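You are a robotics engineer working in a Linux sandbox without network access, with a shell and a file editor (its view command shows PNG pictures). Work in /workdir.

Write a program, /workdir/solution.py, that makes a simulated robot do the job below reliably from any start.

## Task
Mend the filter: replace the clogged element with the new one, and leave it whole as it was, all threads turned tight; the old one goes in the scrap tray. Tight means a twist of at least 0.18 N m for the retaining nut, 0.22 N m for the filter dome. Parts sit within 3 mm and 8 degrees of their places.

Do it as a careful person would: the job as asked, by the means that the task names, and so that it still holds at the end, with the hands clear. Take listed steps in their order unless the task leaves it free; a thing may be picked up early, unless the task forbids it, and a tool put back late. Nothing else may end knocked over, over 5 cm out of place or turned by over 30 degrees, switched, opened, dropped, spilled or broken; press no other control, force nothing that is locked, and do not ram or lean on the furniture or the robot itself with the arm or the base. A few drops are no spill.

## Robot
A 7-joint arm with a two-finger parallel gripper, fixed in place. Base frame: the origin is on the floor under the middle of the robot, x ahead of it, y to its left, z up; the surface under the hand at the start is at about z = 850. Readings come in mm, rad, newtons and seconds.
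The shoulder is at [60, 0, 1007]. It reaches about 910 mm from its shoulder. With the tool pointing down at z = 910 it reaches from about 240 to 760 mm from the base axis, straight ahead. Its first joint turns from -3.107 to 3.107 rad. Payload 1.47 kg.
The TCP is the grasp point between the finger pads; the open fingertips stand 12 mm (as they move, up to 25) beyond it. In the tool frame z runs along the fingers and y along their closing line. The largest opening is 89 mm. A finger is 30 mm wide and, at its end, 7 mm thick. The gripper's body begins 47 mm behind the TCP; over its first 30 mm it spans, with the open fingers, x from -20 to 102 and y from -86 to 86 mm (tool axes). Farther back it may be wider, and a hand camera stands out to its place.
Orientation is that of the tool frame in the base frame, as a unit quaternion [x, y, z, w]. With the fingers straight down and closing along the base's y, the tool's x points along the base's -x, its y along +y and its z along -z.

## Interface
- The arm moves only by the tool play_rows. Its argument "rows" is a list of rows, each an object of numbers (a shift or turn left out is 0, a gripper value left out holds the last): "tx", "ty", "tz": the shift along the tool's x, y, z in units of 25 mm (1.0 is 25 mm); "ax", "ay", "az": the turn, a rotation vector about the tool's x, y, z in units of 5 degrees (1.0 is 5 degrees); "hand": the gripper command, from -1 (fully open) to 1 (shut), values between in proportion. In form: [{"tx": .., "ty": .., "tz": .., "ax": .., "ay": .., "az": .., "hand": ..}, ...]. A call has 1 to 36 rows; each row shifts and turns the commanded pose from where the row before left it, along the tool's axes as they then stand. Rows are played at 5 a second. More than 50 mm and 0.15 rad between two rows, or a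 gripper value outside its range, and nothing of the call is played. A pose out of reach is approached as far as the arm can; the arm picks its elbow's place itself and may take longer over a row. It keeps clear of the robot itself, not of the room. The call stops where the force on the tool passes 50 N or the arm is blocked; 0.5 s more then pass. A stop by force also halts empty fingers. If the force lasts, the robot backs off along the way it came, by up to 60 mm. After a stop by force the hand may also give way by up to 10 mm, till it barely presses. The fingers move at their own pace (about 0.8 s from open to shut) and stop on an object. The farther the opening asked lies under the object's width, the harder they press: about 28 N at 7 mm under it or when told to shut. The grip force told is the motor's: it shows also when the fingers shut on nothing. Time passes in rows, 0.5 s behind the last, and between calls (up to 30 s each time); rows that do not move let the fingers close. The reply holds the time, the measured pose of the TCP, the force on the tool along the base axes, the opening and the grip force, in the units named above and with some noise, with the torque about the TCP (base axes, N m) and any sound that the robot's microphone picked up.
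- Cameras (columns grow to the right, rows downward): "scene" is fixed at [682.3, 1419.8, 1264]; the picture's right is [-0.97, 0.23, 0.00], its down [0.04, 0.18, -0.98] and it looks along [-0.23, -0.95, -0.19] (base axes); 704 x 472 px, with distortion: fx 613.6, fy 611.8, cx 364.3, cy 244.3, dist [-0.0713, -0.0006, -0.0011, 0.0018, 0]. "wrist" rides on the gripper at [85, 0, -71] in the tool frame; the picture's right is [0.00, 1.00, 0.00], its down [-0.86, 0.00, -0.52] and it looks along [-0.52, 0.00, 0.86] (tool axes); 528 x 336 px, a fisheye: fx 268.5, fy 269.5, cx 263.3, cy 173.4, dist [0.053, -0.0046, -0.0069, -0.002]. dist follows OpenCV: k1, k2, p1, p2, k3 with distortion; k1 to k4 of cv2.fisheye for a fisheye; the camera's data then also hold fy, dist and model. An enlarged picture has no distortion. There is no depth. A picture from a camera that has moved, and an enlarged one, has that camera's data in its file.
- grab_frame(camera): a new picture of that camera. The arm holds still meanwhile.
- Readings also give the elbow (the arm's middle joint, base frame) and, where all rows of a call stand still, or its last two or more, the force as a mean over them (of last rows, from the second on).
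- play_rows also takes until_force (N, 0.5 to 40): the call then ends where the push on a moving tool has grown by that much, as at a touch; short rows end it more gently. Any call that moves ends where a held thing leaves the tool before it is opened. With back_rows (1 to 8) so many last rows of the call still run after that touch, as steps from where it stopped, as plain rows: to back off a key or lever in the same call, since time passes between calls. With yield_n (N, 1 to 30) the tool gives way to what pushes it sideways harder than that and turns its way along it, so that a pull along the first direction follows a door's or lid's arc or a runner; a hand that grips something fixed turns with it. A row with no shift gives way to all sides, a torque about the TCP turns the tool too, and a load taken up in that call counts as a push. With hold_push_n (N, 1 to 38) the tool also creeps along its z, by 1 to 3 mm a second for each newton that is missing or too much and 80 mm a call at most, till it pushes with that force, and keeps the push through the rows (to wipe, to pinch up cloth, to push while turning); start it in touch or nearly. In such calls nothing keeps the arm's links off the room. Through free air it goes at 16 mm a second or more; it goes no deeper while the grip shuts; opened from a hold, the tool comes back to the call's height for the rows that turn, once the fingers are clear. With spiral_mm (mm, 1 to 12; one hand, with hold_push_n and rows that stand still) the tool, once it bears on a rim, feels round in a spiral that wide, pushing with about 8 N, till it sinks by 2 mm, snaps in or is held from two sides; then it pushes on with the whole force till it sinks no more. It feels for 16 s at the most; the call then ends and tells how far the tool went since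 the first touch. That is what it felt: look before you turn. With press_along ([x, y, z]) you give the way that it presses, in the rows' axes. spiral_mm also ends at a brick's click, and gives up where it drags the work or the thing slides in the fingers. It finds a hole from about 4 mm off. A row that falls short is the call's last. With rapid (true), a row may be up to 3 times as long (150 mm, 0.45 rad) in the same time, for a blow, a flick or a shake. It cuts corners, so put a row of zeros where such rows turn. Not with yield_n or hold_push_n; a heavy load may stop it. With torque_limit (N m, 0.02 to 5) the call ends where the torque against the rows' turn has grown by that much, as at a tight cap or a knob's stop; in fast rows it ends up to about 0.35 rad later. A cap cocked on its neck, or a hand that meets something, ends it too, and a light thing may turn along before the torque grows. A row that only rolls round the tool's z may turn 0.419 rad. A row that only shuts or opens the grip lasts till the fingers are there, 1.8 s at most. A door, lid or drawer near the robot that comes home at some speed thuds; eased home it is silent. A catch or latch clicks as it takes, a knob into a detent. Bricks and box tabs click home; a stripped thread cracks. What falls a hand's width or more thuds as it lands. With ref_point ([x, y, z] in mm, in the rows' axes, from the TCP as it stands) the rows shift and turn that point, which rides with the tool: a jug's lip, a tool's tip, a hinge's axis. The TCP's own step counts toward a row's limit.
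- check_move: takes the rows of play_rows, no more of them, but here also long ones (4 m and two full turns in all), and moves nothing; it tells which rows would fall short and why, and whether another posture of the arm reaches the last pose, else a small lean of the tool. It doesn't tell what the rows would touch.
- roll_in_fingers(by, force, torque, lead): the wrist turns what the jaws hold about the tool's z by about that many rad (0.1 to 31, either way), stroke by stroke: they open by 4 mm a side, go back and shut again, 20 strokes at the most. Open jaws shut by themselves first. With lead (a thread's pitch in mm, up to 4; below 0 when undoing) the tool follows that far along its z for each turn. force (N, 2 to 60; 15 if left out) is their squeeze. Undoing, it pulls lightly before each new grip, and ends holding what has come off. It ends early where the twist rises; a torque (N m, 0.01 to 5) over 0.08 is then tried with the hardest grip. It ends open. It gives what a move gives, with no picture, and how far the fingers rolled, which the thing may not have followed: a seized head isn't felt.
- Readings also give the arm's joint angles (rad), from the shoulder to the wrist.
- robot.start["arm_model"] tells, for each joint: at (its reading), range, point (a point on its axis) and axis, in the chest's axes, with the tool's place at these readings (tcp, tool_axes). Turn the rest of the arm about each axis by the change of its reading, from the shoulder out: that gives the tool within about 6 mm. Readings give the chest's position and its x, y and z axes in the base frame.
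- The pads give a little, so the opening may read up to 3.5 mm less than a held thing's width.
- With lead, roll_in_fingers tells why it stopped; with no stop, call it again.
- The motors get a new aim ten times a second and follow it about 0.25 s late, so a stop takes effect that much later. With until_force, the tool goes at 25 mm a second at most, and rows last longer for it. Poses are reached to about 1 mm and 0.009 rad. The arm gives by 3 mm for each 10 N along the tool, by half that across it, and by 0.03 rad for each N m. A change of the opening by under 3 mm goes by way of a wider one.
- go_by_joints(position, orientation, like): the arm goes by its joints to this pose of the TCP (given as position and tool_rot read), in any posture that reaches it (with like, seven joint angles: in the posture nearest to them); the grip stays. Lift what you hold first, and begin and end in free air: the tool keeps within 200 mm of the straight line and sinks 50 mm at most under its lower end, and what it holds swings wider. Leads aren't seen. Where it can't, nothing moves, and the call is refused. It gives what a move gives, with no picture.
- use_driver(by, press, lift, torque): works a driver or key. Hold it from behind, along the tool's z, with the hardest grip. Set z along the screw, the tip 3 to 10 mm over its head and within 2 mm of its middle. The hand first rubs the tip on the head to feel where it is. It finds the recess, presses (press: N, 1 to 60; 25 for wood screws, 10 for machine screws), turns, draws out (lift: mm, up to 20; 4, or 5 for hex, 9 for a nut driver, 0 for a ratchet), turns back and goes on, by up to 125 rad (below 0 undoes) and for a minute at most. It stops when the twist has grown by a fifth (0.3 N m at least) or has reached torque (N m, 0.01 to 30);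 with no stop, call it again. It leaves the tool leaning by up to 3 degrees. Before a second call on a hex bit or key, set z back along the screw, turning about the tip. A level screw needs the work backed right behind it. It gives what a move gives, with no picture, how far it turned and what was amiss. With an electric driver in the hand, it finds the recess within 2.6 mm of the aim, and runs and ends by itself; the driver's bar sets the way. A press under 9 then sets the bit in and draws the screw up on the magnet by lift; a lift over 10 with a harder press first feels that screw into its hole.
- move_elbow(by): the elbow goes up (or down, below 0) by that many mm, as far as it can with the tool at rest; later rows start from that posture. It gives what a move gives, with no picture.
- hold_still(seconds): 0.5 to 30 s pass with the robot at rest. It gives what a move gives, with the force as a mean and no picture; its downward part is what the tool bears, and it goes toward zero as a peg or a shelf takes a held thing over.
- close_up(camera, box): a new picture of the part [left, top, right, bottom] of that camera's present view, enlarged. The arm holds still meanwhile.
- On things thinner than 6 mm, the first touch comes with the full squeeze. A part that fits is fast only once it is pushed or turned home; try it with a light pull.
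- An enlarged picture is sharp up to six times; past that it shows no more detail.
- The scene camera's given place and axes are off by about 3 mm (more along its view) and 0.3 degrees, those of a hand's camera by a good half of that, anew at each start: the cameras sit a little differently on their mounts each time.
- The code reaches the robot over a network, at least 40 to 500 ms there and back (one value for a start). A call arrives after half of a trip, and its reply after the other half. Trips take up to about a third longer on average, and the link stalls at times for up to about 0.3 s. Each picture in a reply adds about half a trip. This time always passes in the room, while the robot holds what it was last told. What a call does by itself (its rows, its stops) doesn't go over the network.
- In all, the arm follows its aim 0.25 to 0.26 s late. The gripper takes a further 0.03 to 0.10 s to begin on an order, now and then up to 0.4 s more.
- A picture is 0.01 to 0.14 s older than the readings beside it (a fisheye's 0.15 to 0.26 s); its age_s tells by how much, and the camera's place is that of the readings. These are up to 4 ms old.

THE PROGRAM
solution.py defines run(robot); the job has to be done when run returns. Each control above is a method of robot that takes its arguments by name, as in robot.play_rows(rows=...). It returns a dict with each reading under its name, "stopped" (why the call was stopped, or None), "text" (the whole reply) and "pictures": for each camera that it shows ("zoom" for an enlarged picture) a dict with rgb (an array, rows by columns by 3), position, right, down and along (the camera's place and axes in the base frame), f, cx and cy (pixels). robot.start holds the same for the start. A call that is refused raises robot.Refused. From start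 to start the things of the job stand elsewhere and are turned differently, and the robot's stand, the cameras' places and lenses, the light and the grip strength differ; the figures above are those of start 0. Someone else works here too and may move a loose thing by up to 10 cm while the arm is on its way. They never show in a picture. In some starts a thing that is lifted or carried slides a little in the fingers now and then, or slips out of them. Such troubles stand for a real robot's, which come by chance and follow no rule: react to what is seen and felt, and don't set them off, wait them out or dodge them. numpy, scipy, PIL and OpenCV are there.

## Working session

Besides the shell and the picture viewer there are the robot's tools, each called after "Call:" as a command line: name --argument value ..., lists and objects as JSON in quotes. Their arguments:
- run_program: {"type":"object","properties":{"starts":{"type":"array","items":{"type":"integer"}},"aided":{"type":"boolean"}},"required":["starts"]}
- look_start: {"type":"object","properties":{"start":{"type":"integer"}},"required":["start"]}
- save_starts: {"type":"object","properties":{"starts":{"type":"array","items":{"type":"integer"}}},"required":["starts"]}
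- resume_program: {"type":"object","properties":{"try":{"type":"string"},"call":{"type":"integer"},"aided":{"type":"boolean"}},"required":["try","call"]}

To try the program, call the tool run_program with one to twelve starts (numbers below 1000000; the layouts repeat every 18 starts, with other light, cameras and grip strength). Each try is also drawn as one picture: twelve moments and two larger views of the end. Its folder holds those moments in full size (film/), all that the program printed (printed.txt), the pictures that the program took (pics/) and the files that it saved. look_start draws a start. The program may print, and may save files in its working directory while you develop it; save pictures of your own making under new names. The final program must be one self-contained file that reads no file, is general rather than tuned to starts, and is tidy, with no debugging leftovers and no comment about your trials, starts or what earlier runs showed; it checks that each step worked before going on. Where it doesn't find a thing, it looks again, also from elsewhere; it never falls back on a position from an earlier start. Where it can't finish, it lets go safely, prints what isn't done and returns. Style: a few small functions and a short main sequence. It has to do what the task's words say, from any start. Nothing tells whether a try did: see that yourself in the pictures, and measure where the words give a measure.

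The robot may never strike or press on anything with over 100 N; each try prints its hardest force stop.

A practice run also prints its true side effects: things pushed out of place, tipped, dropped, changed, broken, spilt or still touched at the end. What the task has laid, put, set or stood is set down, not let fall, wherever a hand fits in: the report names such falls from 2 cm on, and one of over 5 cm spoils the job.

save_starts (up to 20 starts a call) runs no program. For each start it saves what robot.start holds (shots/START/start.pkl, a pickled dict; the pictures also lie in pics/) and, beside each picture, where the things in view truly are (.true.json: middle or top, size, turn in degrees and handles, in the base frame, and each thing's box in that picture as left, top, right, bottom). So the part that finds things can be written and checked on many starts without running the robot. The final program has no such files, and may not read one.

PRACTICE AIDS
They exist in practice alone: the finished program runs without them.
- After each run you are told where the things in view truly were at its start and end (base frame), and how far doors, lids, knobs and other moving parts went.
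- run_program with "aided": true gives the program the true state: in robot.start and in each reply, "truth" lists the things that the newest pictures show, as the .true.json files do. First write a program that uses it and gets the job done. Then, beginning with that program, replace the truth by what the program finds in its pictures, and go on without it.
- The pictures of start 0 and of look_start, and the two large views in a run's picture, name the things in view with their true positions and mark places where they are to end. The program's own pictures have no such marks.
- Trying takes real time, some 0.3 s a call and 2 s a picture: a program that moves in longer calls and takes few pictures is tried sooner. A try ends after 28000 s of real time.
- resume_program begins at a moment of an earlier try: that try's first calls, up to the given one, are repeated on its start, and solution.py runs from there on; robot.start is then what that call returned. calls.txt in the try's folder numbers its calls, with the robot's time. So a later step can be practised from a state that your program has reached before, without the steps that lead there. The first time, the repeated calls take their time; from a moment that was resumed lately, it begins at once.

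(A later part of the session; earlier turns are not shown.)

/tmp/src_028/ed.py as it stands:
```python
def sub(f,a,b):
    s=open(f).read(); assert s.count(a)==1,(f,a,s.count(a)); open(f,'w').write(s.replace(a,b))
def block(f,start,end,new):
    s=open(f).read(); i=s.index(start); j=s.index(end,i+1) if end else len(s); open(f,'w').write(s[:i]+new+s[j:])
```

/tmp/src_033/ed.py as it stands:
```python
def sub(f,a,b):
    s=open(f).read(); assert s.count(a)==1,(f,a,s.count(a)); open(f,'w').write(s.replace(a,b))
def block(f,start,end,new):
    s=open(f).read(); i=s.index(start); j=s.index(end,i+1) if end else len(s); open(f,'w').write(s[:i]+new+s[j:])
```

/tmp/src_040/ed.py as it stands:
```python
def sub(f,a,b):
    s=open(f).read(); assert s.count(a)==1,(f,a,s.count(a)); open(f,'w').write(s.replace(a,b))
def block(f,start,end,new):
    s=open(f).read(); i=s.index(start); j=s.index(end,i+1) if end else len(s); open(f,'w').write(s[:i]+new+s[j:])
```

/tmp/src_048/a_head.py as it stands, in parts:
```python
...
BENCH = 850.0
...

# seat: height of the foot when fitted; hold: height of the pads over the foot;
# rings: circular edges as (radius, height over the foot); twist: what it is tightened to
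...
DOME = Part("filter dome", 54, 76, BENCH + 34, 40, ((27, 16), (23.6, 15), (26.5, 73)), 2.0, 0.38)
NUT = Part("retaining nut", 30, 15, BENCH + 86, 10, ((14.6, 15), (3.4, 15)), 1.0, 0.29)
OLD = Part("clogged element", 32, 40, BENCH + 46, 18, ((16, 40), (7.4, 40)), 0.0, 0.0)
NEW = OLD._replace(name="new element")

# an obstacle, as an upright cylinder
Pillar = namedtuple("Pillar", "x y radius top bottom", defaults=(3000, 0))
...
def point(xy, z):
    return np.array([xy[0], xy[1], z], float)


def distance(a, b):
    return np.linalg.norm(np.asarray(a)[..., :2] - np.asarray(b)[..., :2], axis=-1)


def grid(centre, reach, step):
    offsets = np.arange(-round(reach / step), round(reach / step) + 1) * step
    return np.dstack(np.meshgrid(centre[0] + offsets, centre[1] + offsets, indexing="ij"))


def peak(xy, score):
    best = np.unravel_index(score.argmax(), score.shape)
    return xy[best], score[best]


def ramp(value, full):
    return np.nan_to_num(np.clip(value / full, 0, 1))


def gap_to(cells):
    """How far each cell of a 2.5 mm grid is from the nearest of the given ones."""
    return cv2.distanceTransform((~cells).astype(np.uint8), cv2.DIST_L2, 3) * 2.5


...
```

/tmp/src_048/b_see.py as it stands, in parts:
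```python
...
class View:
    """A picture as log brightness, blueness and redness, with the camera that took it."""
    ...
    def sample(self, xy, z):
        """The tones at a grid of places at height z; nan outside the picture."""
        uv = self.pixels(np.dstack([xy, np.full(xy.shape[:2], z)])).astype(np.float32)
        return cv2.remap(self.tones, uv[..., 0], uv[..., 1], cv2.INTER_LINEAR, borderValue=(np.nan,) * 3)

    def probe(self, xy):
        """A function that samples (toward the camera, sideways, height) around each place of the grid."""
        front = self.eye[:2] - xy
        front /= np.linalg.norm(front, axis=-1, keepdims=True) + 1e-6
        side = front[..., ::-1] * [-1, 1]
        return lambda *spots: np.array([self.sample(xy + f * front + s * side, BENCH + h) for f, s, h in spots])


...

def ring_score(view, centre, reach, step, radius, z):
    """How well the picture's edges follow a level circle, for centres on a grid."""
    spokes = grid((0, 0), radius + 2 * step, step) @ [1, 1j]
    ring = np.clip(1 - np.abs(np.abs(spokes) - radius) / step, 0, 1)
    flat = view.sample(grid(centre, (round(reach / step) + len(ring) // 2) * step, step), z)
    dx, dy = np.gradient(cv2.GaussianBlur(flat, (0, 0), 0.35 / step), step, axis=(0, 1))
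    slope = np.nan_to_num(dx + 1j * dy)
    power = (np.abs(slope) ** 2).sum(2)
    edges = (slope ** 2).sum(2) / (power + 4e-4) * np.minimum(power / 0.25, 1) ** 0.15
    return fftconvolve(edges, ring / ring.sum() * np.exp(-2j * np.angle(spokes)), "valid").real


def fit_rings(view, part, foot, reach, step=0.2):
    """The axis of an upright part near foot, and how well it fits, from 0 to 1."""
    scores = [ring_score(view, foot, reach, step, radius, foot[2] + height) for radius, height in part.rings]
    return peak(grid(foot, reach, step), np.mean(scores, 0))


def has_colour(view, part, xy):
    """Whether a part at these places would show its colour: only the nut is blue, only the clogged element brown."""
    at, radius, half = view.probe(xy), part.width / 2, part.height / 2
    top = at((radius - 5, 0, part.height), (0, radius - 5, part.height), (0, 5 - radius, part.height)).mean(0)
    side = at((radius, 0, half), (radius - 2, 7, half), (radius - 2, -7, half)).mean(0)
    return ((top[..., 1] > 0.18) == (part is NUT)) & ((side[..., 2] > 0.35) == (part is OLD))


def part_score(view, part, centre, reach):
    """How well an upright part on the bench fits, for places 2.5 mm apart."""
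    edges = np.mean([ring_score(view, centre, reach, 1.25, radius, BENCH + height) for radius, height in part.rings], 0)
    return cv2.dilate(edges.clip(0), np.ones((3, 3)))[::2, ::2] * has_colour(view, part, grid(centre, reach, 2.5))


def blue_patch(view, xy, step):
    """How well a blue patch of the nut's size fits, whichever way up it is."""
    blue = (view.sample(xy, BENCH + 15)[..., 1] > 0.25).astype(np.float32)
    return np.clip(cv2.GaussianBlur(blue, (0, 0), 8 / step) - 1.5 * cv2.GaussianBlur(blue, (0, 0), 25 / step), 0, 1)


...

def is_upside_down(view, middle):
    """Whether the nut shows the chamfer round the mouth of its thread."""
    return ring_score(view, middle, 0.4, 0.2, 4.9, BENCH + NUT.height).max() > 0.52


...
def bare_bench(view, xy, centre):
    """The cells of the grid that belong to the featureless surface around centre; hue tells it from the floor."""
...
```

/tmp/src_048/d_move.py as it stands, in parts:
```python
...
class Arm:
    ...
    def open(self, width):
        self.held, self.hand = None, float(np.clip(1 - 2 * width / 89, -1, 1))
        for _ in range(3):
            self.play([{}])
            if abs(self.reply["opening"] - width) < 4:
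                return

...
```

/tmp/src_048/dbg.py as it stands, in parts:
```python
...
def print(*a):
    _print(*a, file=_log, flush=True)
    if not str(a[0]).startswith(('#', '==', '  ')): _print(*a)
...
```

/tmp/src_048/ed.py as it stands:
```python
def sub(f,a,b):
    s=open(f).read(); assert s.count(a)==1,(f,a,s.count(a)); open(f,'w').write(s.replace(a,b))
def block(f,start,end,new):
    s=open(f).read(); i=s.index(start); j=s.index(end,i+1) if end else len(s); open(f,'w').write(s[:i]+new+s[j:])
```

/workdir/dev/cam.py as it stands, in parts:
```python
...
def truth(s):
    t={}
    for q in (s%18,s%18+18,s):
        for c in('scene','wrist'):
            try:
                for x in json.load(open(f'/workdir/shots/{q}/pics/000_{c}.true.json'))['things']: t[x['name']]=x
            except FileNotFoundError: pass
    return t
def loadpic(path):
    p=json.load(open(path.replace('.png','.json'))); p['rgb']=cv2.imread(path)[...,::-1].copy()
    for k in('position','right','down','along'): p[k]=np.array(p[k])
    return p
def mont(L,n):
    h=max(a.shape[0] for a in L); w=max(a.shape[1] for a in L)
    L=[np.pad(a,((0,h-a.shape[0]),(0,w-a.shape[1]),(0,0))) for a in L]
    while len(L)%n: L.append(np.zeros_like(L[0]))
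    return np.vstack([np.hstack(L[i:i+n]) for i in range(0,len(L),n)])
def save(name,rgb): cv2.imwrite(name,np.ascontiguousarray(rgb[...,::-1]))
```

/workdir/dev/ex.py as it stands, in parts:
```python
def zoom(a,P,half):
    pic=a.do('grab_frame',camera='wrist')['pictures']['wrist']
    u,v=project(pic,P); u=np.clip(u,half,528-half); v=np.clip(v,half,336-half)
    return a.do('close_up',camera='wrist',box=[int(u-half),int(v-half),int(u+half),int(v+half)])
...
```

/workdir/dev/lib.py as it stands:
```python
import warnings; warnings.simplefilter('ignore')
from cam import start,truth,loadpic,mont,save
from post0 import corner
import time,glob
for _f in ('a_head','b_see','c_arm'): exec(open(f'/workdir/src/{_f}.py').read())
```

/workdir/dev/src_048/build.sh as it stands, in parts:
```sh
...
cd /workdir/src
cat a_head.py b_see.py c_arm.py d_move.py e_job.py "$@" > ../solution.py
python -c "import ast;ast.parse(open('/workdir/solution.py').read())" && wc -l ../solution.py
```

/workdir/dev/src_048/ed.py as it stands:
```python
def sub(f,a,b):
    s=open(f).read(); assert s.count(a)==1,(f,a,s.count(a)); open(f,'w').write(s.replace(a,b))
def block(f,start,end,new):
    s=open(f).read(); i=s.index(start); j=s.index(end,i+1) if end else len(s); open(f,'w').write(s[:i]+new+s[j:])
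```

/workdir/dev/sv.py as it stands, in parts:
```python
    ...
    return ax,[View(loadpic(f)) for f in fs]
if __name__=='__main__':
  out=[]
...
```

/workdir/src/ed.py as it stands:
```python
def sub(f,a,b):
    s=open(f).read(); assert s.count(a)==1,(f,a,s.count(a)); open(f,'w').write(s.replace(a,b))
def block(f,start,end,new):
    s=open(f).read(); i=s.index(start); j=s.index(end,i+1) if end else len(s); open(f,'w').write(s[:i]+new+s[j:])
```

View /tmp/m.png

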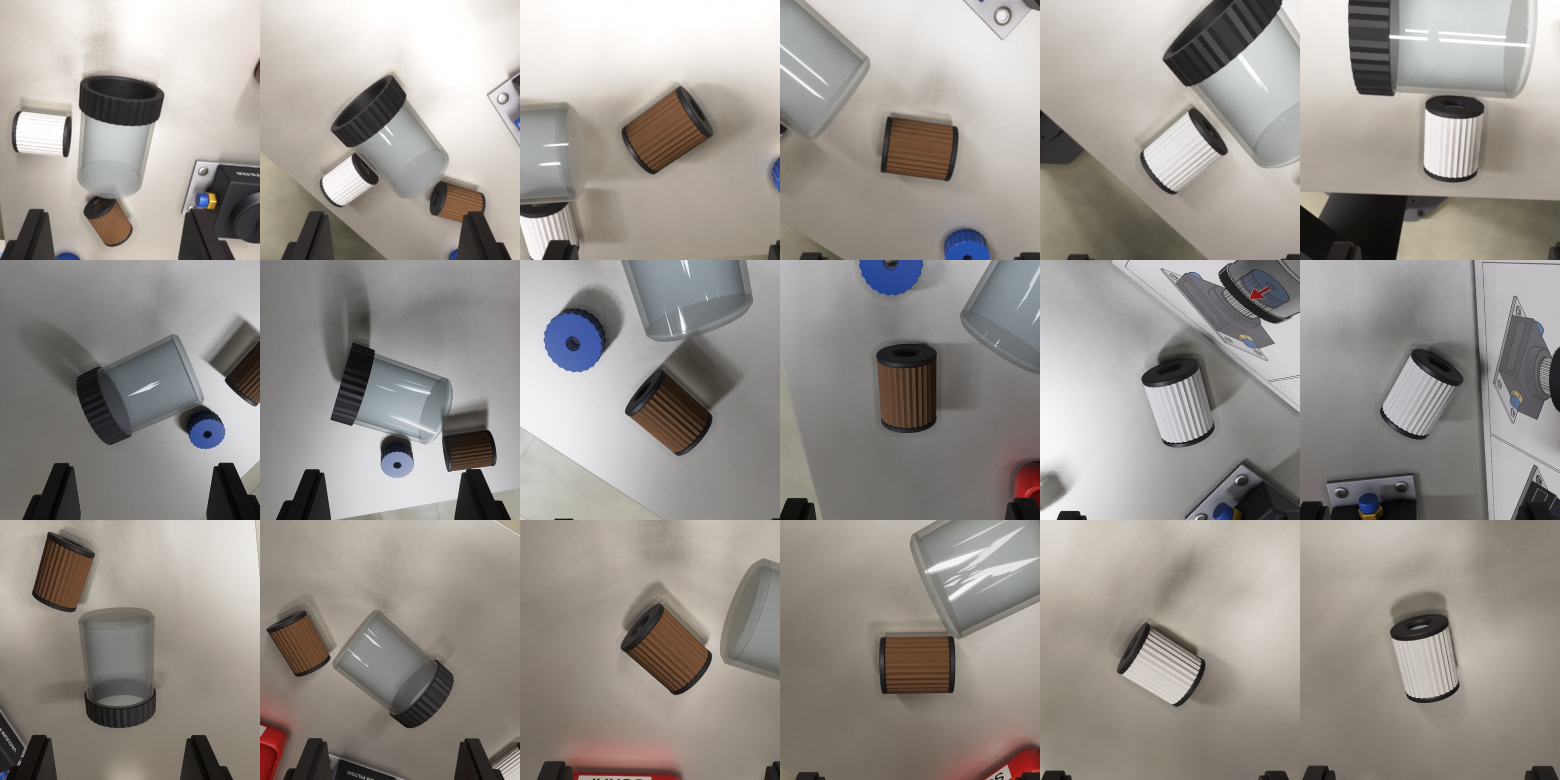

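```bash
cd /workdir/src; cat > /tmp/e.py <<'E'
import sys; sys.path.insert(0,'/workdir/src')
from ed import *
block('b_see.py','def ring_score','def fit_rings','''def edge_fit(view, centre, reach, step, z):
    """A function that tells, for places on a grid, how well the picture's edges follow a pattern at height z.

    The pattern has the size of the square that is returned with it; its phase is twice the edges' direction.
    """


def ring_score(view, centre, reach, step, radius, z):
    """How well the picture's edges follow a level circle, for centres on a grid."""
    spokes = grid((0, 0), radius + 2 * step, step) @ [1, 1j]
    ring = np.clip(1 - np.abs(np.abs(spokes) - radius) / step, 0, 1)
    edges = edge_field(view, centre, (round(reach / step) + len(ring) // 2) * step, step, z)
    return fftconvolve(edges, ring / ring.sum() * np.exp(-2j * np.angle(spokes)), "valid").real


''')
block('b_see.py','def edge_fit','def ring_score','''def edge_field(view, centre, reach, step, z):
    """The picture's edges on a level grid, as complex numbers: strength up to 1, and twice the way across them."""
    flat = view.sample(grid(centre, reach, step), z)
    dx, dy = np.gradient(cv2.GaussianBlur(flat, (0, 0), 0.35 / step), step, axis=(0, 1))
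    slope = np.nan_to_num(dx + 1j * dy)
    power = (np.abs(slope) ** 2).sum(2)
    return (slope ** 2).sum(2) / (power + 4e-4) * np.minimum(power / 0.25, 1) ** 0.15


''')
E
python /tmp/e.py; cd ../dev; cat > lie.py <<'E'
from lib import *
import pickle
RIBS={DOME:(0,15),NUT:(0,15),OLD:(3,37),NEW:(3,37)}
def lying_score(view, part, centre, reach, step):
    radius, (first, last) = part.width / 2, RIBS[part]
    z = BENCH + 1.9 * radius
    edges = edge_field(view, centre, reach, step, z)
    spokes = grid((0, 0), part.height / 2 + 8, step) @ [1, 1j]
    headings, scores = np.arange(24) * np.pi / 12, []
    for heading in headings:
        local = part.height / 2 - spokes * np.exp(-1j * heading)
        along, across = local.real, (edges * np.exp(-2j * heading)).real
        masks = [-1.0 * (np.abs(along - (first + last) / 2) < (last - first) / 2 - 2)] + [np.clip(1.5 - np.abs(along - rim) / max(step,1), 0, 1) for rim in (first, last)]
        masks = [m * (np.abs(local.imag) < W * radius) for m in masks]
        fits = [fftconvolve(across, m / np.abs(m).sum(), "same").clip(0) for m in masks]
        scores.append(np.prod(fits, 0) ** (1 / 3))
    tones = cv2.blur(view.sample(grid(centre, reach, step), z), (int(8 / step),) * 2)
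    ok = ((tones[..., 1] > 0.18) == (part is NUT)) & ((tones[..., 2] > 0.35) == (part is OLD))
    return np.max(scores, 0) * ok, headings[np.argmax(scores, 0)]
W=0.65
if __name__=='__main__':
  for s in (4,5,8,120,243):
    axis,data=pickle.load(open(f'/workdir/runs/049_start{s}/data.pkl','rb'))
    for tag,p,c,T in data:
        if tag.startswith('survey'): continue
        part=[q for q in RIBS if q.name==tag][0]; t=T[tag]; v=View(p,c); t0=time.time()
        step=0.5; reach=part.height/2+35
        xy=grid(t['centre'],reach,step); sc,h=lying_score(v,part,t['centre'],reach,step)
        sc=sc*(distance(xy,t['centre'])<30)
        m,f=peak(xy,sc); hd=peak(h,sc)[0]; d=((m-t['centre'][:2])@[1,1j])*np.exp(-1j*hd)
        up=fit_rings(v,part,point(t['centre'],BENCH),25)[1]
        print(s,tag[:9],'tilt',t['tilt'],f'fit {f:.2f} along {d.real:.1f} side {d.imag:.1f} head {np.degrees(hd):.0f} yaw {t["yaw"]} upright {up:.2f} {time.time()-t0:.1f}s')
E
python lie.py
```

```text
4 filter do tilt 92 fit 0.41 along 2.1 side 1.4 head 315 yaw 46.0 upright 0.18 1.8s
4 filter do tilt 92 fit 0.45 along 1.4 side 1.4 head 315 yaw 46.0 upright 0.13 0.8s
4 retaining tilt 0 fit 0.16 along 5.0 side -7.0 head 165 yaw 121.0 upright 0.90 0.2s
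4 retaining tilt 0 fit 0.12 along -1.1 side 5.3 head 225 yaw 121.0 upright 0.93 0.2s
4 clogged e tilt 90 fit 0.59 along -1.6 side 5.8 head 345 yaw -103.0 upright 0.25 0.4s
4 clogged e tilt 90 fit 0.60 along 0.0 side -2.1 head 165 yaw -103.0 upright 0.26 0.4s
4 new eleme tilt 90 fit 0.54 along -1.1 side 0.4 head 45 yaw 134.0 upright 0.22 0.5s
4 new eleme tilt 90 fit 0.57 along -1.1 side -1.1 head 45 yaw 134.0 upright 0.24 0.4s
5 filter do tilt 92 fit 0.43 along -0.0 side 8.5 head 180 yaw -76.0 upright 0.14 1.0s
5 filter do tilt 92 fit 0.54 along 2.2 side 18.0 head 195 yaw -76.0 upright 0.17 1.0s
5 retaining tilt 0 fit 0.00 along -42.5 side -42.5 head 0 yaw -166.0 upright 0.90 0.2s
5 retaining tilt 0 fit 0.12 along 5.0 side 12.5 head 270 yaw -166.0 upright 0.93 0.2s
5 clogged e tilt 90 fit 0.61 along -0.7 side 3.5 head 225 yaw -48.0 upright 0.21 0.4s
5 clogged e tilt 90 fit 0.54 along -0.0 side 0.7 head 225 yaw -48.0 upright 0.22 0.4s
5 new eleme tilt 90 fit 0.54 along -1.1 side -2.3 head 15 yaw 99.0 upright 0.26 0.4s
5 new eleme tilt 90 fit 0.49 along -0.6 side -2.4 head 15 yaw 99.0 upright 0.22 0.4s
8 filter do tilt 92 fit 0.35 along -1.2 side -1.4 head 345 yaw 52.0 upright 0.25 1.3s
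8 filter do tilt 92 fit 0.43 along 0.1 side -5.1 head 330 yaw 52.0 upright 0.20 1.2s
8 retaining tilt 0 fit 0.17 along -1.1 side 15.2 head 135 yaw 62.0 upright 0.26 0.2s
8 retaining tilt 0 fit 0.00 along -0.0 side 60.1 head 135 yaw 62.0 upright 0.33 0.2s
8 clogged e tilt 91 fit 0.00 along -55.0 side -55.0 head 0 yaw -66.0 upright 0.28 0.5s
8 clogged e tilt 91 fit 0.00 along 20.1 side -75.1 head 300 yaw -66.0 upright 0.26 0.4s
8 new eleme tilt 90 fit 0.55 along -0.3 side 8.5 head 150 yaw 64.0 upright 0.22 0.4s
8 new eleme tilt 90 fit 0.53 along -1.3 side -6.6 head 345 yaw 64.0 upright 0.21 0.4s
120 filter do tilt 92 fit 0.26 along -2.1 side -2.1 head 225 yaw -60.0 upright 0.20 1.1s
120 filter do tilt 92 fit 0.35 along -1.4 side -6.4 head 225 yaw -60.0 upright 0.16 1.0s
120 retaining tilt 0 fit 0.13 along 3.1 side -7.6 head 210 yaw -157.0 upright 0.87 0.2s
120 retaining tilt 0 fit 0.15 along 15.8 side 5.7 head 150 yaw -157.0 upright 0.86 0.2s
120 clogged e tilt 90 fit 0.00 along -0.0 side 77.8 head 135 yaw 92.0 upright 0.24 0.4s
120 clogged e tilt 90 fit 0.63 along -0.5 side 2.0 head 0 yaw 92.0 upright 0.23 0.5s
120 new eleme tilt 90 fit 0.54 along -1.0 side 1.2 head 300 yaw 32.0 upright 0.22 0.4s
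120 new eleme tilt 90 fit 0.52 along 1.0 side 1.7 head 120 yaw 32.0 upright 0.26 0.4s
243 filter do tilt 92 fit 0.48 along -0.1 side 13.2 head 150 yaw -113.0 upright 0.11 1.0s
243 filter do tilt 92 fit 0.35 along 3.8 side 20.7 head 165 yaw -113.0 upright 0.16 1.1s
243 retaining tilt 0 fit 0.00 along -60.1 side -0.0 head 45 yaw -132.0 upright 0.90 0.3s
243 retaining tilt 0 fit 0.16 along -0.4 side 11.0 head 45 yaw -132.0 upright 0.92 0.3s
```

```bash
cd /workdir/dev; cat > /tmp/e.py <<'E'
import sys; sys.path.insert(0,'/workdir/src')
from ed import *
block('lie.py','def lying_score','if __name__','''def lying_score(view, part, centre, reach, step):
    radius, (first, last) = part.width / 2, RIBS[part]
    top, waist = (edge_field(view, centre, reach, step, BENCH + height * radius) for height in (1.9, 1.1))
    spokes = grid((0, 0), 0.75 * max(part.height, part.width), step) @ [1, 1j]
    headings, scores = np.arange(24) * np.pi / 12, []
    for heading in headings:
        local = part.height / 2 - spokes * np.exp(-1j * heading)
        along, aside = local.real, local.imag / radius
        band, crest = (first + 1 < along) & (along < last - 1), np.abs(aside) < 0.65
        wanted = [(top, crest & (np.abs(along - rim) < 1.1)) for rim in (first, last)] + [(-top, crest & band)]
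        wanted += [(-waist, (np.abs(along - part.height / 2) < part.height / 2) & (np.abs(aside - side) < SW)) for side in (-SC, SC)]
        fits = [fftconvolve((edges * np.exp(-2j * heading)).real, mask / mask.sum(), "same") for edges, mask in wanted]
        scores.append(np.prod(np.clip(fits, 0, 1), 0) ** 0.2)
    tones = cv2.blur(view.sample(grid(centre, reach, step), BENCH + radius), (int(12 / step),) * 2)
    ok = ((tones[..., 1] > 0.18) == (part is NUT)) & ((tones[..., 2] > 0.3) == (part is OLD))
    return np.max(scores, 0) * ok, headings[np.argmax(scores, 0)]
import sys
SC,SW=float(sys.argv[1]),float(sys.argv[2])
''')
sub('lie.py',"if tag.startswith('survey'): continue","if tag.startswith('survey') or T[tag]['tilt']<45: continue")
sub('lie.py',"step=0.5;","step=0.7;")
block('lie.py',"        print(s,tag",None,'''        print(f"{s} {tag[:3]} {f:.2f} a{d.real:.0f} s{d.imag:.0f} h{(np.degrees(hd)-t['yaw']+90+90)%180-90:.0f} ({(np.degrees(hd)-t['yaw']+90+90)%360>180:d})",end=' | ')
    print()
''')
E
python /tmp/e.py; python lie.py 0.95 0.15;  echo; python lie.py 1.0 0.1
```

```text
4 fil 0.36 a2 s-0 h-1 (0) | 4 fil 0.37 a1 s-0 h-1 (0) | 4 clo 0.53 a2 s-3 h-2 (0) | 4 clo 0.50 a-0 s3 h-2 (1) | 4 new 0.46 a-1 s2 h1 (0) | 4 new 0.50 a-1 s1 h1 (0) | 
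5 fil 0.27 a1 s-2 h1 (0) | 5 fil 0.39 a2 s1 h1 (0) | 5 clo 0.51 a1 s-1 h3 (1) | 5 clo 0.52 a0 s1 h3 (1) | 5 new 0.39 a-1 s-0 h6 (0) | 5 new 0.41 a-0 s1 h6 (0) | 
8 fil 0.26 a-1 s1 h8 (0) | 8 fil 0.30 a0 s-1 h8 (0) | 8 clo 0.00 a39 s-68 h81 (0) | 8 clo 0.00 a-55 s-55 h-24 (1) | 8 new 0.38 a0 s-2 h-4 (1) | 8 new 0.34 a-0 s2 h-4 (0) | 
120 fil 0.19 a-2 s0 h0 (0) | 120 fil 0.24 a-1 s-3 h15 (0) | 120 clo 0.53 a-1 s1 h-2 (0) | 120 clo 0.52 a0 s1 h-2 (0) | 120 new 0.43 a-1 s-1 h-2 (0) | 120 new 0.44 a-1 s-2 h-2 (0) | 
243 fil 0.33 a0 s1 h-7 (0) | 243 fil 0.26 a2 s-1 h-7 (0) | 

4 fil 0.37 a2 s-0 h-1 (0) | 4 fil 0.39 a1 s-0 h-1 (0) | 4 clo 0.57 a1 s-3 h-2 (0) | 4 clo 0.55 a0 s-0 h-2 (0) | 4 new 0.48 a-1 s0 h1 (0) | 4 new 0.53 a-1 s-0 h1 (0) | 
5 fil 0.29 a1 s-2 h1 (0) | 5 fil 0.38 a2 s1 h1 (0) | 5 clo 0.57 a1 s0 h3 (1) | 5 clo 0.56 a0 s0 h3 (1) | 5 new 0.44 a-1 s-0 h6 (0) | 5 new 0.42 a-0 s1 h6 (0) | 
8 fil 0.26 a-1 s-1 h-7 (0) | 8 fil 0.28 a0 s1 h8 (0) | 8 clo 0.00 a-0 s78 h-69 (0) | 8 clo 0.00 a-55 s-55 h-24 (1) | 8 new 0.40 a0 s-1 h-4 (1) | 8 new 0.37 a0 s-1 h-4 (1) | 
120 fil 0.20 a-1 s-2 h0 (0) | 120 fil 0.24 a-0 s-1 h0 (0) | 120 clo 0.57 a-1 s1 h-2 (0) | 120 clo 0.57 a0 s0 h-2 (0) | 120 new 0.47 a-1 s-1 h-2 (0) | 120 new 0.48 a-1 s-2 h-2 (0) | 
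243 fil 0.34 a0 s1 h-7 (0) | 243 fil 0.25 a2 s-1 h-7 (0) | 
```

```bash
cd /workdir/dev; cat > lie2.py <<'E'
from lie import *
for s in (4,5,8,120,243):
    axis,data=pickle.load(open(f'/workdir/runs/049_start{s}/data.pkl','rb'))
    views=[View(p,c) for tag,p,c,T in data if tag=='survey0']; T=data[7][3]
    xy=grid(axis,380,2.5)
    bare=np.any([bare_bench(v,xy,axis) for v in views],0)
    on_bench = ramp(cv2.blur(bare.astype(np.float32), (41, 41)), 0.5) * (distance(xy, axis) > 48)
    for part in DOME,NUT,OLD,NEW:
        t=T[part.name]; near=distance(xy,t['centre'])<10; far=distance(xy,t['centre'])>part.height/2+20
        up=sum(part_score(v,part,axis,380) for v in views)*on_bench
        t0=time.time()
        ly=sum(cv2.dilate(lying_score(v,part,axis,380,1.25)[0],np.ones((3,3)))[::2,::2] for v in views)*on_bench
        print(s,part.name[:9],t['tilt'],f"upright near {up[~far].max():.2f} far {up[far].max():.2f} | lying near {ly[near].max():.2f} mid {ly[~near&~far].max():.2f} far {ly[far].max():.2f} {time.time()-t0:.0f}s",flush=True)
E
python lie2.py 1.0 0.1
```

```text
4 filter do 92 upright near 0.29 far 0.70 | lying near 0.50 mid 0.48 far 0.28 29s
4 retaining 0 upright near 1.78 far 0.14 | lying near 0.32 mid 0.35 far 0.12 25s
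4 clogged e 90 upright near 0.26 far 0.35 | lying near 0.56 mid 0.18 far 0.05 17s
4 new eleme 90 upright near 0.34 far 0.70 | lying near 0.25 mid 0.20 far 0.34 17s
5 filter do 92 upright near 0.24 far 0.58 | lying near 0.31 mid 0.17 far 0.20 16s
5 retaining 0 upright near 1.45 far 0.18 | lying near 0.13 mid 0.12 far 0.12 18s
5 clogged e 90 upright near 0.04 far 0.38 | lying near 0.00 mid 0.00 far 0.09 36s
5 new eleme 90 upright near 0.63 far 0.48 | lying near 0.87 mid 0.28 far 0.60 28s
8 filter do 92 upright near 0.22 far 0.53 | lying near 0.33 mid 0.26 far 0.21 24s
8 retaining 0 upright near 0.15 far 0.26 | lying near 0.00 mid 0.11 far 0.11 24s
8 clogged e 91 upright near 0.26 far 0.18 | lying near 0.18 mid 0.31 far 0.06 21s
8 new eleme 90 upright near 0.38 far 0.81 | lying near 0.60 mid 0.29 far 0.56 19s
120 filter do 92 upright near 0.36 far 0.42 | lying near 0.53 mid 0.20 far 0.19 25s
120 retaining 0 upright near 2.81 far 0.17 | lying near 0.25 mid 0.17 far 0.08 37s
120 clogged e 90 upright near 0.07 far 0.40 | lying near 0.43 mid 0.19 far 0.12 21s
120 new eleme 90 upright near 0.51 far 0.64 | lying near 0.55 mid 0.31 far 0.77 16s
243 filter do 92 upright near 0.28 far 0.51 | lying near 0.34 mid 0.19 far 0.28 18s
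243 retaining 0 upright near 1.40 far 0.34 | lying near 0.26 mid 0.22 far 0.11 25s
243 clogged e 0 upright near 0.18 far 0.29 | lying near 0.00 mid 0.00 far 0.04 17s
243 new eleme 90 upright near 0.37 far 1.32 | lying near 0.50 mid 0.56 far 0.26 25s
```

```bash
cd /workdir/runs; python - <<'E'
import re,glob,collections,numpy as np
D=collections.defaultdict(list)
for f in glob.glob('03[0-9]_*/log.txt')+glob.glob('04[0-8]_*/log.txt'):
    L=open(f).read().split('\n')
    for i,l in enumerate(L):
        if l.startswith('== pick'):
            for m in L[i+1:i+4]:
                g=re.match(r'  -> fit_rings (.*) foot .* fit ([\d.]+)',m)
                if g: D[g[1]].append(float(g[2])); break
for k,v in D.items(): print(k,len(v),np.round(np.percentile(v,[0,2,5,10,15,25,50,100]),2), sorted(v)[:25])
E
grep -B3 -A1 -h "flute_heading" 04[5-7]*/log.txt | grep -E "fit_rings" | sed 's/.*fit //' | tr '\n' ' '; cat ../dev/rim.py | head -30
```

```text
new element 70 [0.04 0.07 0.1  0.12 0.14 0.22 0.79 0.96] [0.04, 0.07, 0.08, 0.09, 0.11, 0.12, 0.12, 0.12, 0.13, 0.13, 0.14, 0.14, 0.19, 0.2, 0.2, 0.2, 0.22, 0.22, 0.22, 0.22, 0.68, 0.76, 0.76, 0.76, 0.77]
retaining nut 51 [0.3  0.82 0.83 0.85 0.87 0.89 0.9  0.93] [0.3, 0.82, 0.83, 0.83, 0.85, 0.85, 0.86, 0.87, 0.87, 0.88, 0.88, 0.89, 0.89, 0.89, 0.89, 0.89, 0.89, 0.89, 0.89, 0.9, 0.9, 0.9, 0.9, 0.9, 0.9]
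filter dome 41 [0.47 0.48 0.5  0.51 0.55 0.55 0.58 0.63] [0.47, 0.48, 0.5, 0.5, 0.51, 0.53, 0.55, 0.55, 0.55, 0.55, 0.55, 0.56, 0.56, 0.56, 0.56, 0.57, 0.57, 0.57, 0.58, 0.58, 0.58, 0.59, 0.59, 0.59, 0.59]
0.29 0.42 0.42 0.45 0.40 0.42 0.41 0.39 0.39 0.33 0.43 0.41 0.37 0.40 0.43 0.41 0.29 0.39 from lib import *
import json
np.set_printoptions(precision=2,suppress=True,linewidth=200)
T={'243':(302,275,-153+90),'4':(532,145,-5+90),'120':(361,262,-141+90),'121':(322,477,39+90)}
for s,(x,y,h) in T.items():
    d=f'../runs/042_start{s}/pics/'; o=[]
    for f in sorted(glob.glob(d+'*zoom.png'))[-7:]:
        v=View(loadpic(f)); xy=grid((x+8,y-7),45,1.0); m,sc=peak(xy,blue_patch(v,xy,1.0))
        o.append('%.1f/%.2f/%d/%.2f'%(distance(m,(x,y)),sc,(np.degrees(flute_heading(v,m))-h+90)%180-90,fit_rings(v,NUT,point(m,850),10)[1]))
    print(s,'err/score/heading/ringfit',*o)
    vs=[View(loadpic(f)) for f in sorted(glob.glob(d+'*wrist.png'))[-4:]]
    ax={'243':(424,325),'4':(566,255),'120':(530,290),'121':(389,290)}[s]; xy=grid(ax,380,2.5)
    bare=np.any([bare_bench(v,xy,np.array(ax)) for v in vs],0); on=ramp(cv2.blur(bare.astype(np.float32),(41,41)),0.5)*(distance(xy,ax)>48)
    near=distance(xy,(x,y))<20
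    for name,V in (('rings',sum(part_score(v,NUT,ax,380) for v in vs)*on),('patch',sum(blue_patch(v,xy,2.5) for v in vs)*on)):
        print('  ',name,'at nut %.2f'%V[near].max(),'elsewhere %.2f'%V[~near&(distance(xy,(x,y))>35)].max(),peak(xy,V*(distance(xy,(x,y))>35))[0])
out=[]
for d in sorted(glob.glob('../runs/03[2-7]*')+glob.glob('../runs/040*')):
    for f in sorted(glob.glob(d+'/pics/*zoom.png'))[9:]:
        if not 1040<json.load(open(f[:-3]+'json'))['position'][2]<1085: continue
        p=loadpic(f); v=View(p); h,w=p['rgb'].shape[:2]
        ray=v.axes[2]+v.axes[0]*(w/2-p['cx'])/p['f']+v.axes[1]*(h/2-p['cy'])/p['f']
        c=v.eye+ray*(857-v.eye[2])/ray[2]
        if v.sample(c[None,None,:2]+[9,0],865)[0,0,1]<0.15: continue
        xy,fit=fit_rings(v,NUT,point(c,850),14)
        if fit>0.5: out.append((round(float(fit),2),round(float(ring_score(v,xy,0.4,0.2,4.9,865).max()),2),round(float(blue_patch(v,grid(xy,45,1.),1.).max()),2)))
out=np.array(out); print(len(out),'fits',np.sort(out[:,0])[:5],'chamfer',np.sort(out[:,1])[::-1][:10],'patch',np.sort(out[:,2])[:5])
```

```bash
cd /workdir/src; cat > /tmp/e.py <<'E'
import sys; sys.path.insert(0,'/workdir/src')
from ed import *
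block('a_head.py','# seat: height','# an obstacle','''# seat: height of the foot when fitted; hold: height of the pads over the foot; ribs: the heights between which
# it is ribbed; rings: circular edges as (radius, height over the foot); twist: what it is tightened to
Part = namedtuple("Part", "name width height seat hold ribs rings pitch twist")
DOME = Part("filter dome", 54, 76, BENCH + 34, 40, (0, 15), ((27, 16), (23.6, 15), (26.5, 73)), 2.0, 0.38)
NUT = Part("retaining nut", 30, 15, BENCH + 86, 10, (0, 15), ((14.6, 15), (3.4, 15)), 1.0, 0.29)
OLD = Part("clogged element", 32, 40, BENCH + 46, 18, (3, 37), ((16, 40), (7.4, 40)), 0.0, 0.0)
NEW = OLD._replace(name="new element")

''')
block('b_see.py','def has_colour','def part_score','''def is_tinted(part, top, side):
    """Whether these tones suit a part: only the nut is blue, only the clogged element brown."""
    return ((top[..., 1] > 0.18) == (part is NUT)) & ((side[..., 2] > 0.33) == (part is OLD))


def has_colour(view, part, xy):
    """Whether an upright part at these places would show its colour."""
    at, radius, half = view.probe(xy), part.width / 2, part.height / 2
    top = at((radius - 5, 0, part.height), (0, radius - 5, part.height), (0, 5 - radius, part.height)).mean(0)
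    return is_tinted(part, top, at((radius, 0, half), (radius - 2, 7, half), (radius - 2, -7, half)).mean(0))


''')
block('b_see.py','def blue_patch','def is_upside_down','''def fit_lying(view, part, near, reach, step=0.7):
    """The middle of a part that lies on its side, the heading of its top, and how well it fits.

    Seen from above it shows a ribbed band between two cross edges, and an outline on either side.
    """
    radius, (first, last) = part.width / 2, part.ribs
    square = grid((0, 0), 0.7 * max(part.height, part.width), step) @ [1, 1j]
    margin, xy = len(square) // 2 * step, grid(near, reach, step)
    crest, waist = (edge_field(view, near, round(reach / step) * step + margin, step, BENCH + height * radius)
                    for height in (1.9, 1.1))
    tones = cv2.blur(view.sample(xy, BENCH + radius), (15, 15))
    best = []
    for heading in np.arange(24) * np.pi / 12:
        local = -square * np.exp(-1j * heading)
        along, aside = local.real + part.height / 2, local.imag / radius
        wanted = [(crest, (np.abs(along - rim) < 1.1) & (np.abs(aside) < 0.65)) for rim in part.ribs]
        wanted += [(-crest, (first + 1 < along) & (along < last - 1) & (np.abs(aside) < 0.65))]
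        wanted += [(-waist, (0 < along) & (along < part.height) & (np.abs(aside - side) < 0.1)) for side in (-1, 1)]
        fits = [fftconvolve((edges * np.exp(-2j * heading)).real, mask / mask.sum(), "valid") for edges, mask in wanted]
        middle, fit = peak(xy, np.clip(fits, 0, 1).prod(0) ** 0.2 * is_tinted(part, tones, tones))
        best.append((middle, heading, fit))
    return max(best, key=lambda found: found[2])


''')
E
python /tmp/e.py; cd ../dev; cat > lie3.py <<'E'
from lib import *
import pickle,json
P=[DOME,NUT,OLD,NEW]
def both(v,part,c):
    xy,up=fit_rings(v,part,point(c,BENCH),45,0.3); up*=has_colour(v,part,xy[None,None]).item()
    m,h,f=fit_lying(v,part,c,45); return xy,up,m,h,f
for s in (4,5,8,120,243):
    axis,data=pickle.load(open(f'/workdir/runs/049_start{s}/data.pkl','rb'))
    for tag,p,c,T in data[8::2]:
        v=View(p,c); o=[]
        for part in P:
            xy,up,m,h,f=both(v,part,T[tag]['centre']); t=T[part.name]
            o.append(f"{'*' if part.name==tag else ' '}{part.name[:3]} up {up:.2f}({distance(xy,t['centre']):3.0f}) ly {f:.2f}({distance(m,t['centre']):3.0f})")
        print(f'{s:3d}',f"{T[tag]['tilt']:2d}",*o,flush=True)
T={'243':(302,275,-153+90),'4':(532,145,-5+90),'120':(361,262,-141+90),'121':(322,477,39+90)}
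for s,(x,y,h0) in T.items():
    o=[]
    for f in sorted(glob.glob(f'../runs/042_start{s}/pics/*zoom.png'))[-7:]:
        xy,up,m,h,f=both(View(loadpic(f)),NUT,np.array([x+8,y-7]))
        o.append('%.2f/%.2f/%.0f/%d'%(up,f,distance(m,(x,y)),(np.degrees(h)-h0+90)%180-90))
    print(s,'rim up/ly/err/heading',*o)
E
python lie3.py
```

```text
  4 92 *fil up 0.18( 29) ly 0.37(  2)  ret up 0.00(190) ly 0.00(168)  clo up 0.00( 36) ly 0.00(109)  new up 0.30( 65) ly 0.45(  1)
  4  0  fil up 0.00(175) ly 0.04(193) *ret up 0.90(  0) ly 0.22(  4)  clo up 0.00( 79) ly 0.00(129)  new up 0.00(157) ly 0.01(156)
  4 90  fil up 0.00( 87) ly 0.06( 83)  ret up 0.00( 88) ly 0.00( 82) *clo up 0.00( 15) ly 0.57(  3)  new up 0.25(110) ly 0.27( 99)
  4 90  fil up 0.17( 58) ly 0.20(  3)  ret up 0.00(171) ly 0.00(178)  clo up 0.00(105) ly 0.00(145) *new up 0.21(  9) ly 0.48(  2)
  5 92 *fil up 0.00( 14) ly 0.29(  2)  ret up 0.00( 19) ly 0.21( 14)  clo up 0.00( 56) ly 0.00( 71)  new up 0.00(223) ly 0.22(152)
  5  0  fil up 0.00( 65) ly 0.10( 85) *ret up 0.90(  1) ly 0.00( 63)  clo up 0.00( 66) ly 0.00(  2)  new up 0.00(231) ly 0.11(236)
  5 90  fil up 0.21( 90) ly 0.09( 84)  ret up 0.32(  2) ly 0.20(  6) *clo up 0.00( 19) ly 0.57(  1)  new up 0.21(227) ly 0.36(219)
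  5 90  fil up 0.18(168) ly 0.08(197)  ret up 0.00(242) ly 0.00(257)  clo up 0.00(267) ly 0.00(241) *new up 0.26( 25) ly 0.44(  1)
  8 92 *fil up 0.25( 16) ly 0.26(  1)  ret up 0.00(157) ly 0.00(124)  clo up 0.00(135) ly 0.00(118)  new up 0.33(208) ly 0.21(216)
  8  0  fil up 0.15( 95) ly 0.08(100) *ret up 0.26(  4) ly 0.00( 63)  clo up 0.00(  8) ly 0.00( 71)  new up 0.26(243) ly 0.31(242)
  8 91  fil up 0.13( 88) ly 0.07( 65)  ret up 0.32( 11) ly 0.20(  7) *clo up 0.00( 26) ly 0.30(  8)  new up 0.34(274) ly 0.12(278)
  8 90  fil up 0.21(207) ly 0.05(182)  ret up 0.00(258) ly 0.00(212)  clo up 0.23(233) ly 0.09(217) *new up 0.00( 42) ly 0.40(  1)
120 92 *fil up 0.20( 17) ly 0.20(  3)  ret up 0.00(251) ly 0.00(269)  clo up 0.00(104) ly 0.00( 17)  new up 0.24(131) ly 0.19(126)
120  0  fil up 0.00(244) ly 0.09(245) *ret up 0.87(  1) ly 0.23(  1)  clo up 0.00(251) ly 0.00(240)  new up 0.00(229) ly 0.08(210)
120 90  fil up 0.21( 76) ly 0.05( 70)  ret up 0.00(281) ly 0.00(290) *clo up 0.00( 15) ly 0.57(  1)  new up 0.24(239) ly 0.27(228)
120 90  fil up 0.22(163) ly 0.10(201)  ret up 0.00(229) ly 0.00(214)  clo up 0.00(232) ly 0.00(171) *new up 0.21(  6) ly 0.47(  1)
243 92 *fil up 0.11( 18) ly 0.34(  1)  ret up 0.00(170) ly 0.00(158)  clo up 0.00(233) ly 0.00(216)  new up 0.22(247) ly 0.15(239)
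243  0  fil up 0.13(137) ly 0.14(174) *ret up 0.90(  1) ly 0.00( 63)  clo up 0.00( 72) ly 0.00( 99)  new up 0.00( 94) ly 0.20( 76)
243 rim up/ly/err/heading 0.41/0.61/1/3 0.39/0.61/1/3 0.32/0.62/3/3 0.32/0.60/1/3 0.36/0.58/1/3 0.40/0.57/1/3 0.32/0.59/2/3
4 rim up/ly/err/heading 0.39/0.63/2/5 0.36/0.62/3/5 0.30/0.61/3/5 0.30/0.58/2/5 0.37/0.63/2/5 0.41/0.63/1/5 0.28/0.00/64/-85
120 rim up/ly/err/heading 0.39/0.00/64/51 0.40/0.00/64/51 0.29/0.00/64/51 0.29/0.00/64/51 0.41/0.00/64/51 0.37/0.00/64/51 0.35/0.00/64/51
121 rim up/ly/err/heading 0.41/0.00/64/51 0.41/0.55/3/6 0.32/0.56/3/6 0.32/0.53/4/6 0.39/0.54/3/6 0.39/0.00/64/51 0.30/0.56/2/6
```

```bash
cd /workdir/src; cat > /tmp/e.py <<'E'
import sys; sys.path.insert(0,'/workdir/src')
from ed import *
sub('b_see.py','cv2.blur(view.sample(xy, BENCH + radius), (15, 15))','cv2.GaussianBlur(view.sample(xy, BENCH + radius), (0, 0), 3 / step)')
E
python /tmp/e.py; cd ../dev; cat > lie4.py <<'E'
from lib import *
import pickle,json,re
P=[DOME,NUT,OLD,NEW]; L=[]
for s in (4,5,8,120,243):
    axis,data=pickle.load(open(f'/workdir/runs/049_start{s}/data.pkl','rb')); xy=grid(axis,380,2.5)
    fs=[f for f in sorted(glob.glob(f'/workdir/runs/049_start{s}/pics/*wrist.png')) if np.abs(np.array(json.load(open(f[:-3]+'json'))['position'])[2]-1147)<4 and distance(json.load(open(f[:-3]+'json'))['position'],axis)<100][:4]
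    first=np.any([bare_bench(View(loadpic(f)),xy,axis) for f in fs],0)
    once=first|(distance(xy,truth(s)['new element']['centre'])<40)
    for k in 0,1:
        views=[View(p,c) for tag,p,c,T in data if tag==f'survey{k}']; T=data[7][3]
        bare=np.any([bare_bench(v,xy,axis) for v in views],0)
        stray=gap_to(bare|~once); o=[]
        far=np.ones_like(bare)
        for part in P:
            d=distance(xy,T[part.name]['centre']); m,v=peak(xy,stray*(d<25)); o.append(f"{part.name[:3]} {v:.0f}({distance(m,T[part.name]['centre']):.0f})"); far&=d>part.height/2+25
        f=stray*far; oo=[]
        for _ in range(4):
            m,v=peak(xy,f); oo.append(f'{v:.0f}'); f=f*(distance(xy,m)>40)
        print(s,k,len(fs),*o,'false',*oo)
        L.append(np.dstack([(bare|~once)*0+np.clip(stray*15,0,255),once*80,bare*120]).astype(np.uint8)[::-1,::-1])
save('/tmp/m.png',mont(L,5))
E
python lie4.py
```

```text
4 0 4 fil 40(13) ret 26(10) clo 31(7) new 33(24) false 51 47 45 37
4 1 4 fil 43(24) ret 27(7) clo 29(6) new 38(24) false 107 82 76 72
5 0 4 fil 38(21) ret 26(23) clo 30(6) new 26(4) false 10 9 7 7
5 1 4 fil 43(25) ret 40(24) clo 35(8) new 21(8) false 24 20 15 13
8 0 4 fil 41(22) ret 33(9) clo 33(15) new 23(13) false 45 31 23 20
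8 1 4 fil 41(22) ret 30(1) clo 30(12) new 24(9) false 57 47 43 43
120 0 4 fil 17(25) ret 26(2) clo 33(3) new 25(12) false 26 19 15 12
120 1 4 fil 43(23) ret 25(2) clo 33(3) new 26(12) false 21 14 14 12
243 0 4 fil 33(21) ret 26(23) clo 26(4) new 21(17) false 13 13 8 7
243 1 4 fil 37(16) ret 26(23) clo 26(4) new 23(21) false 71 50 40 38
```

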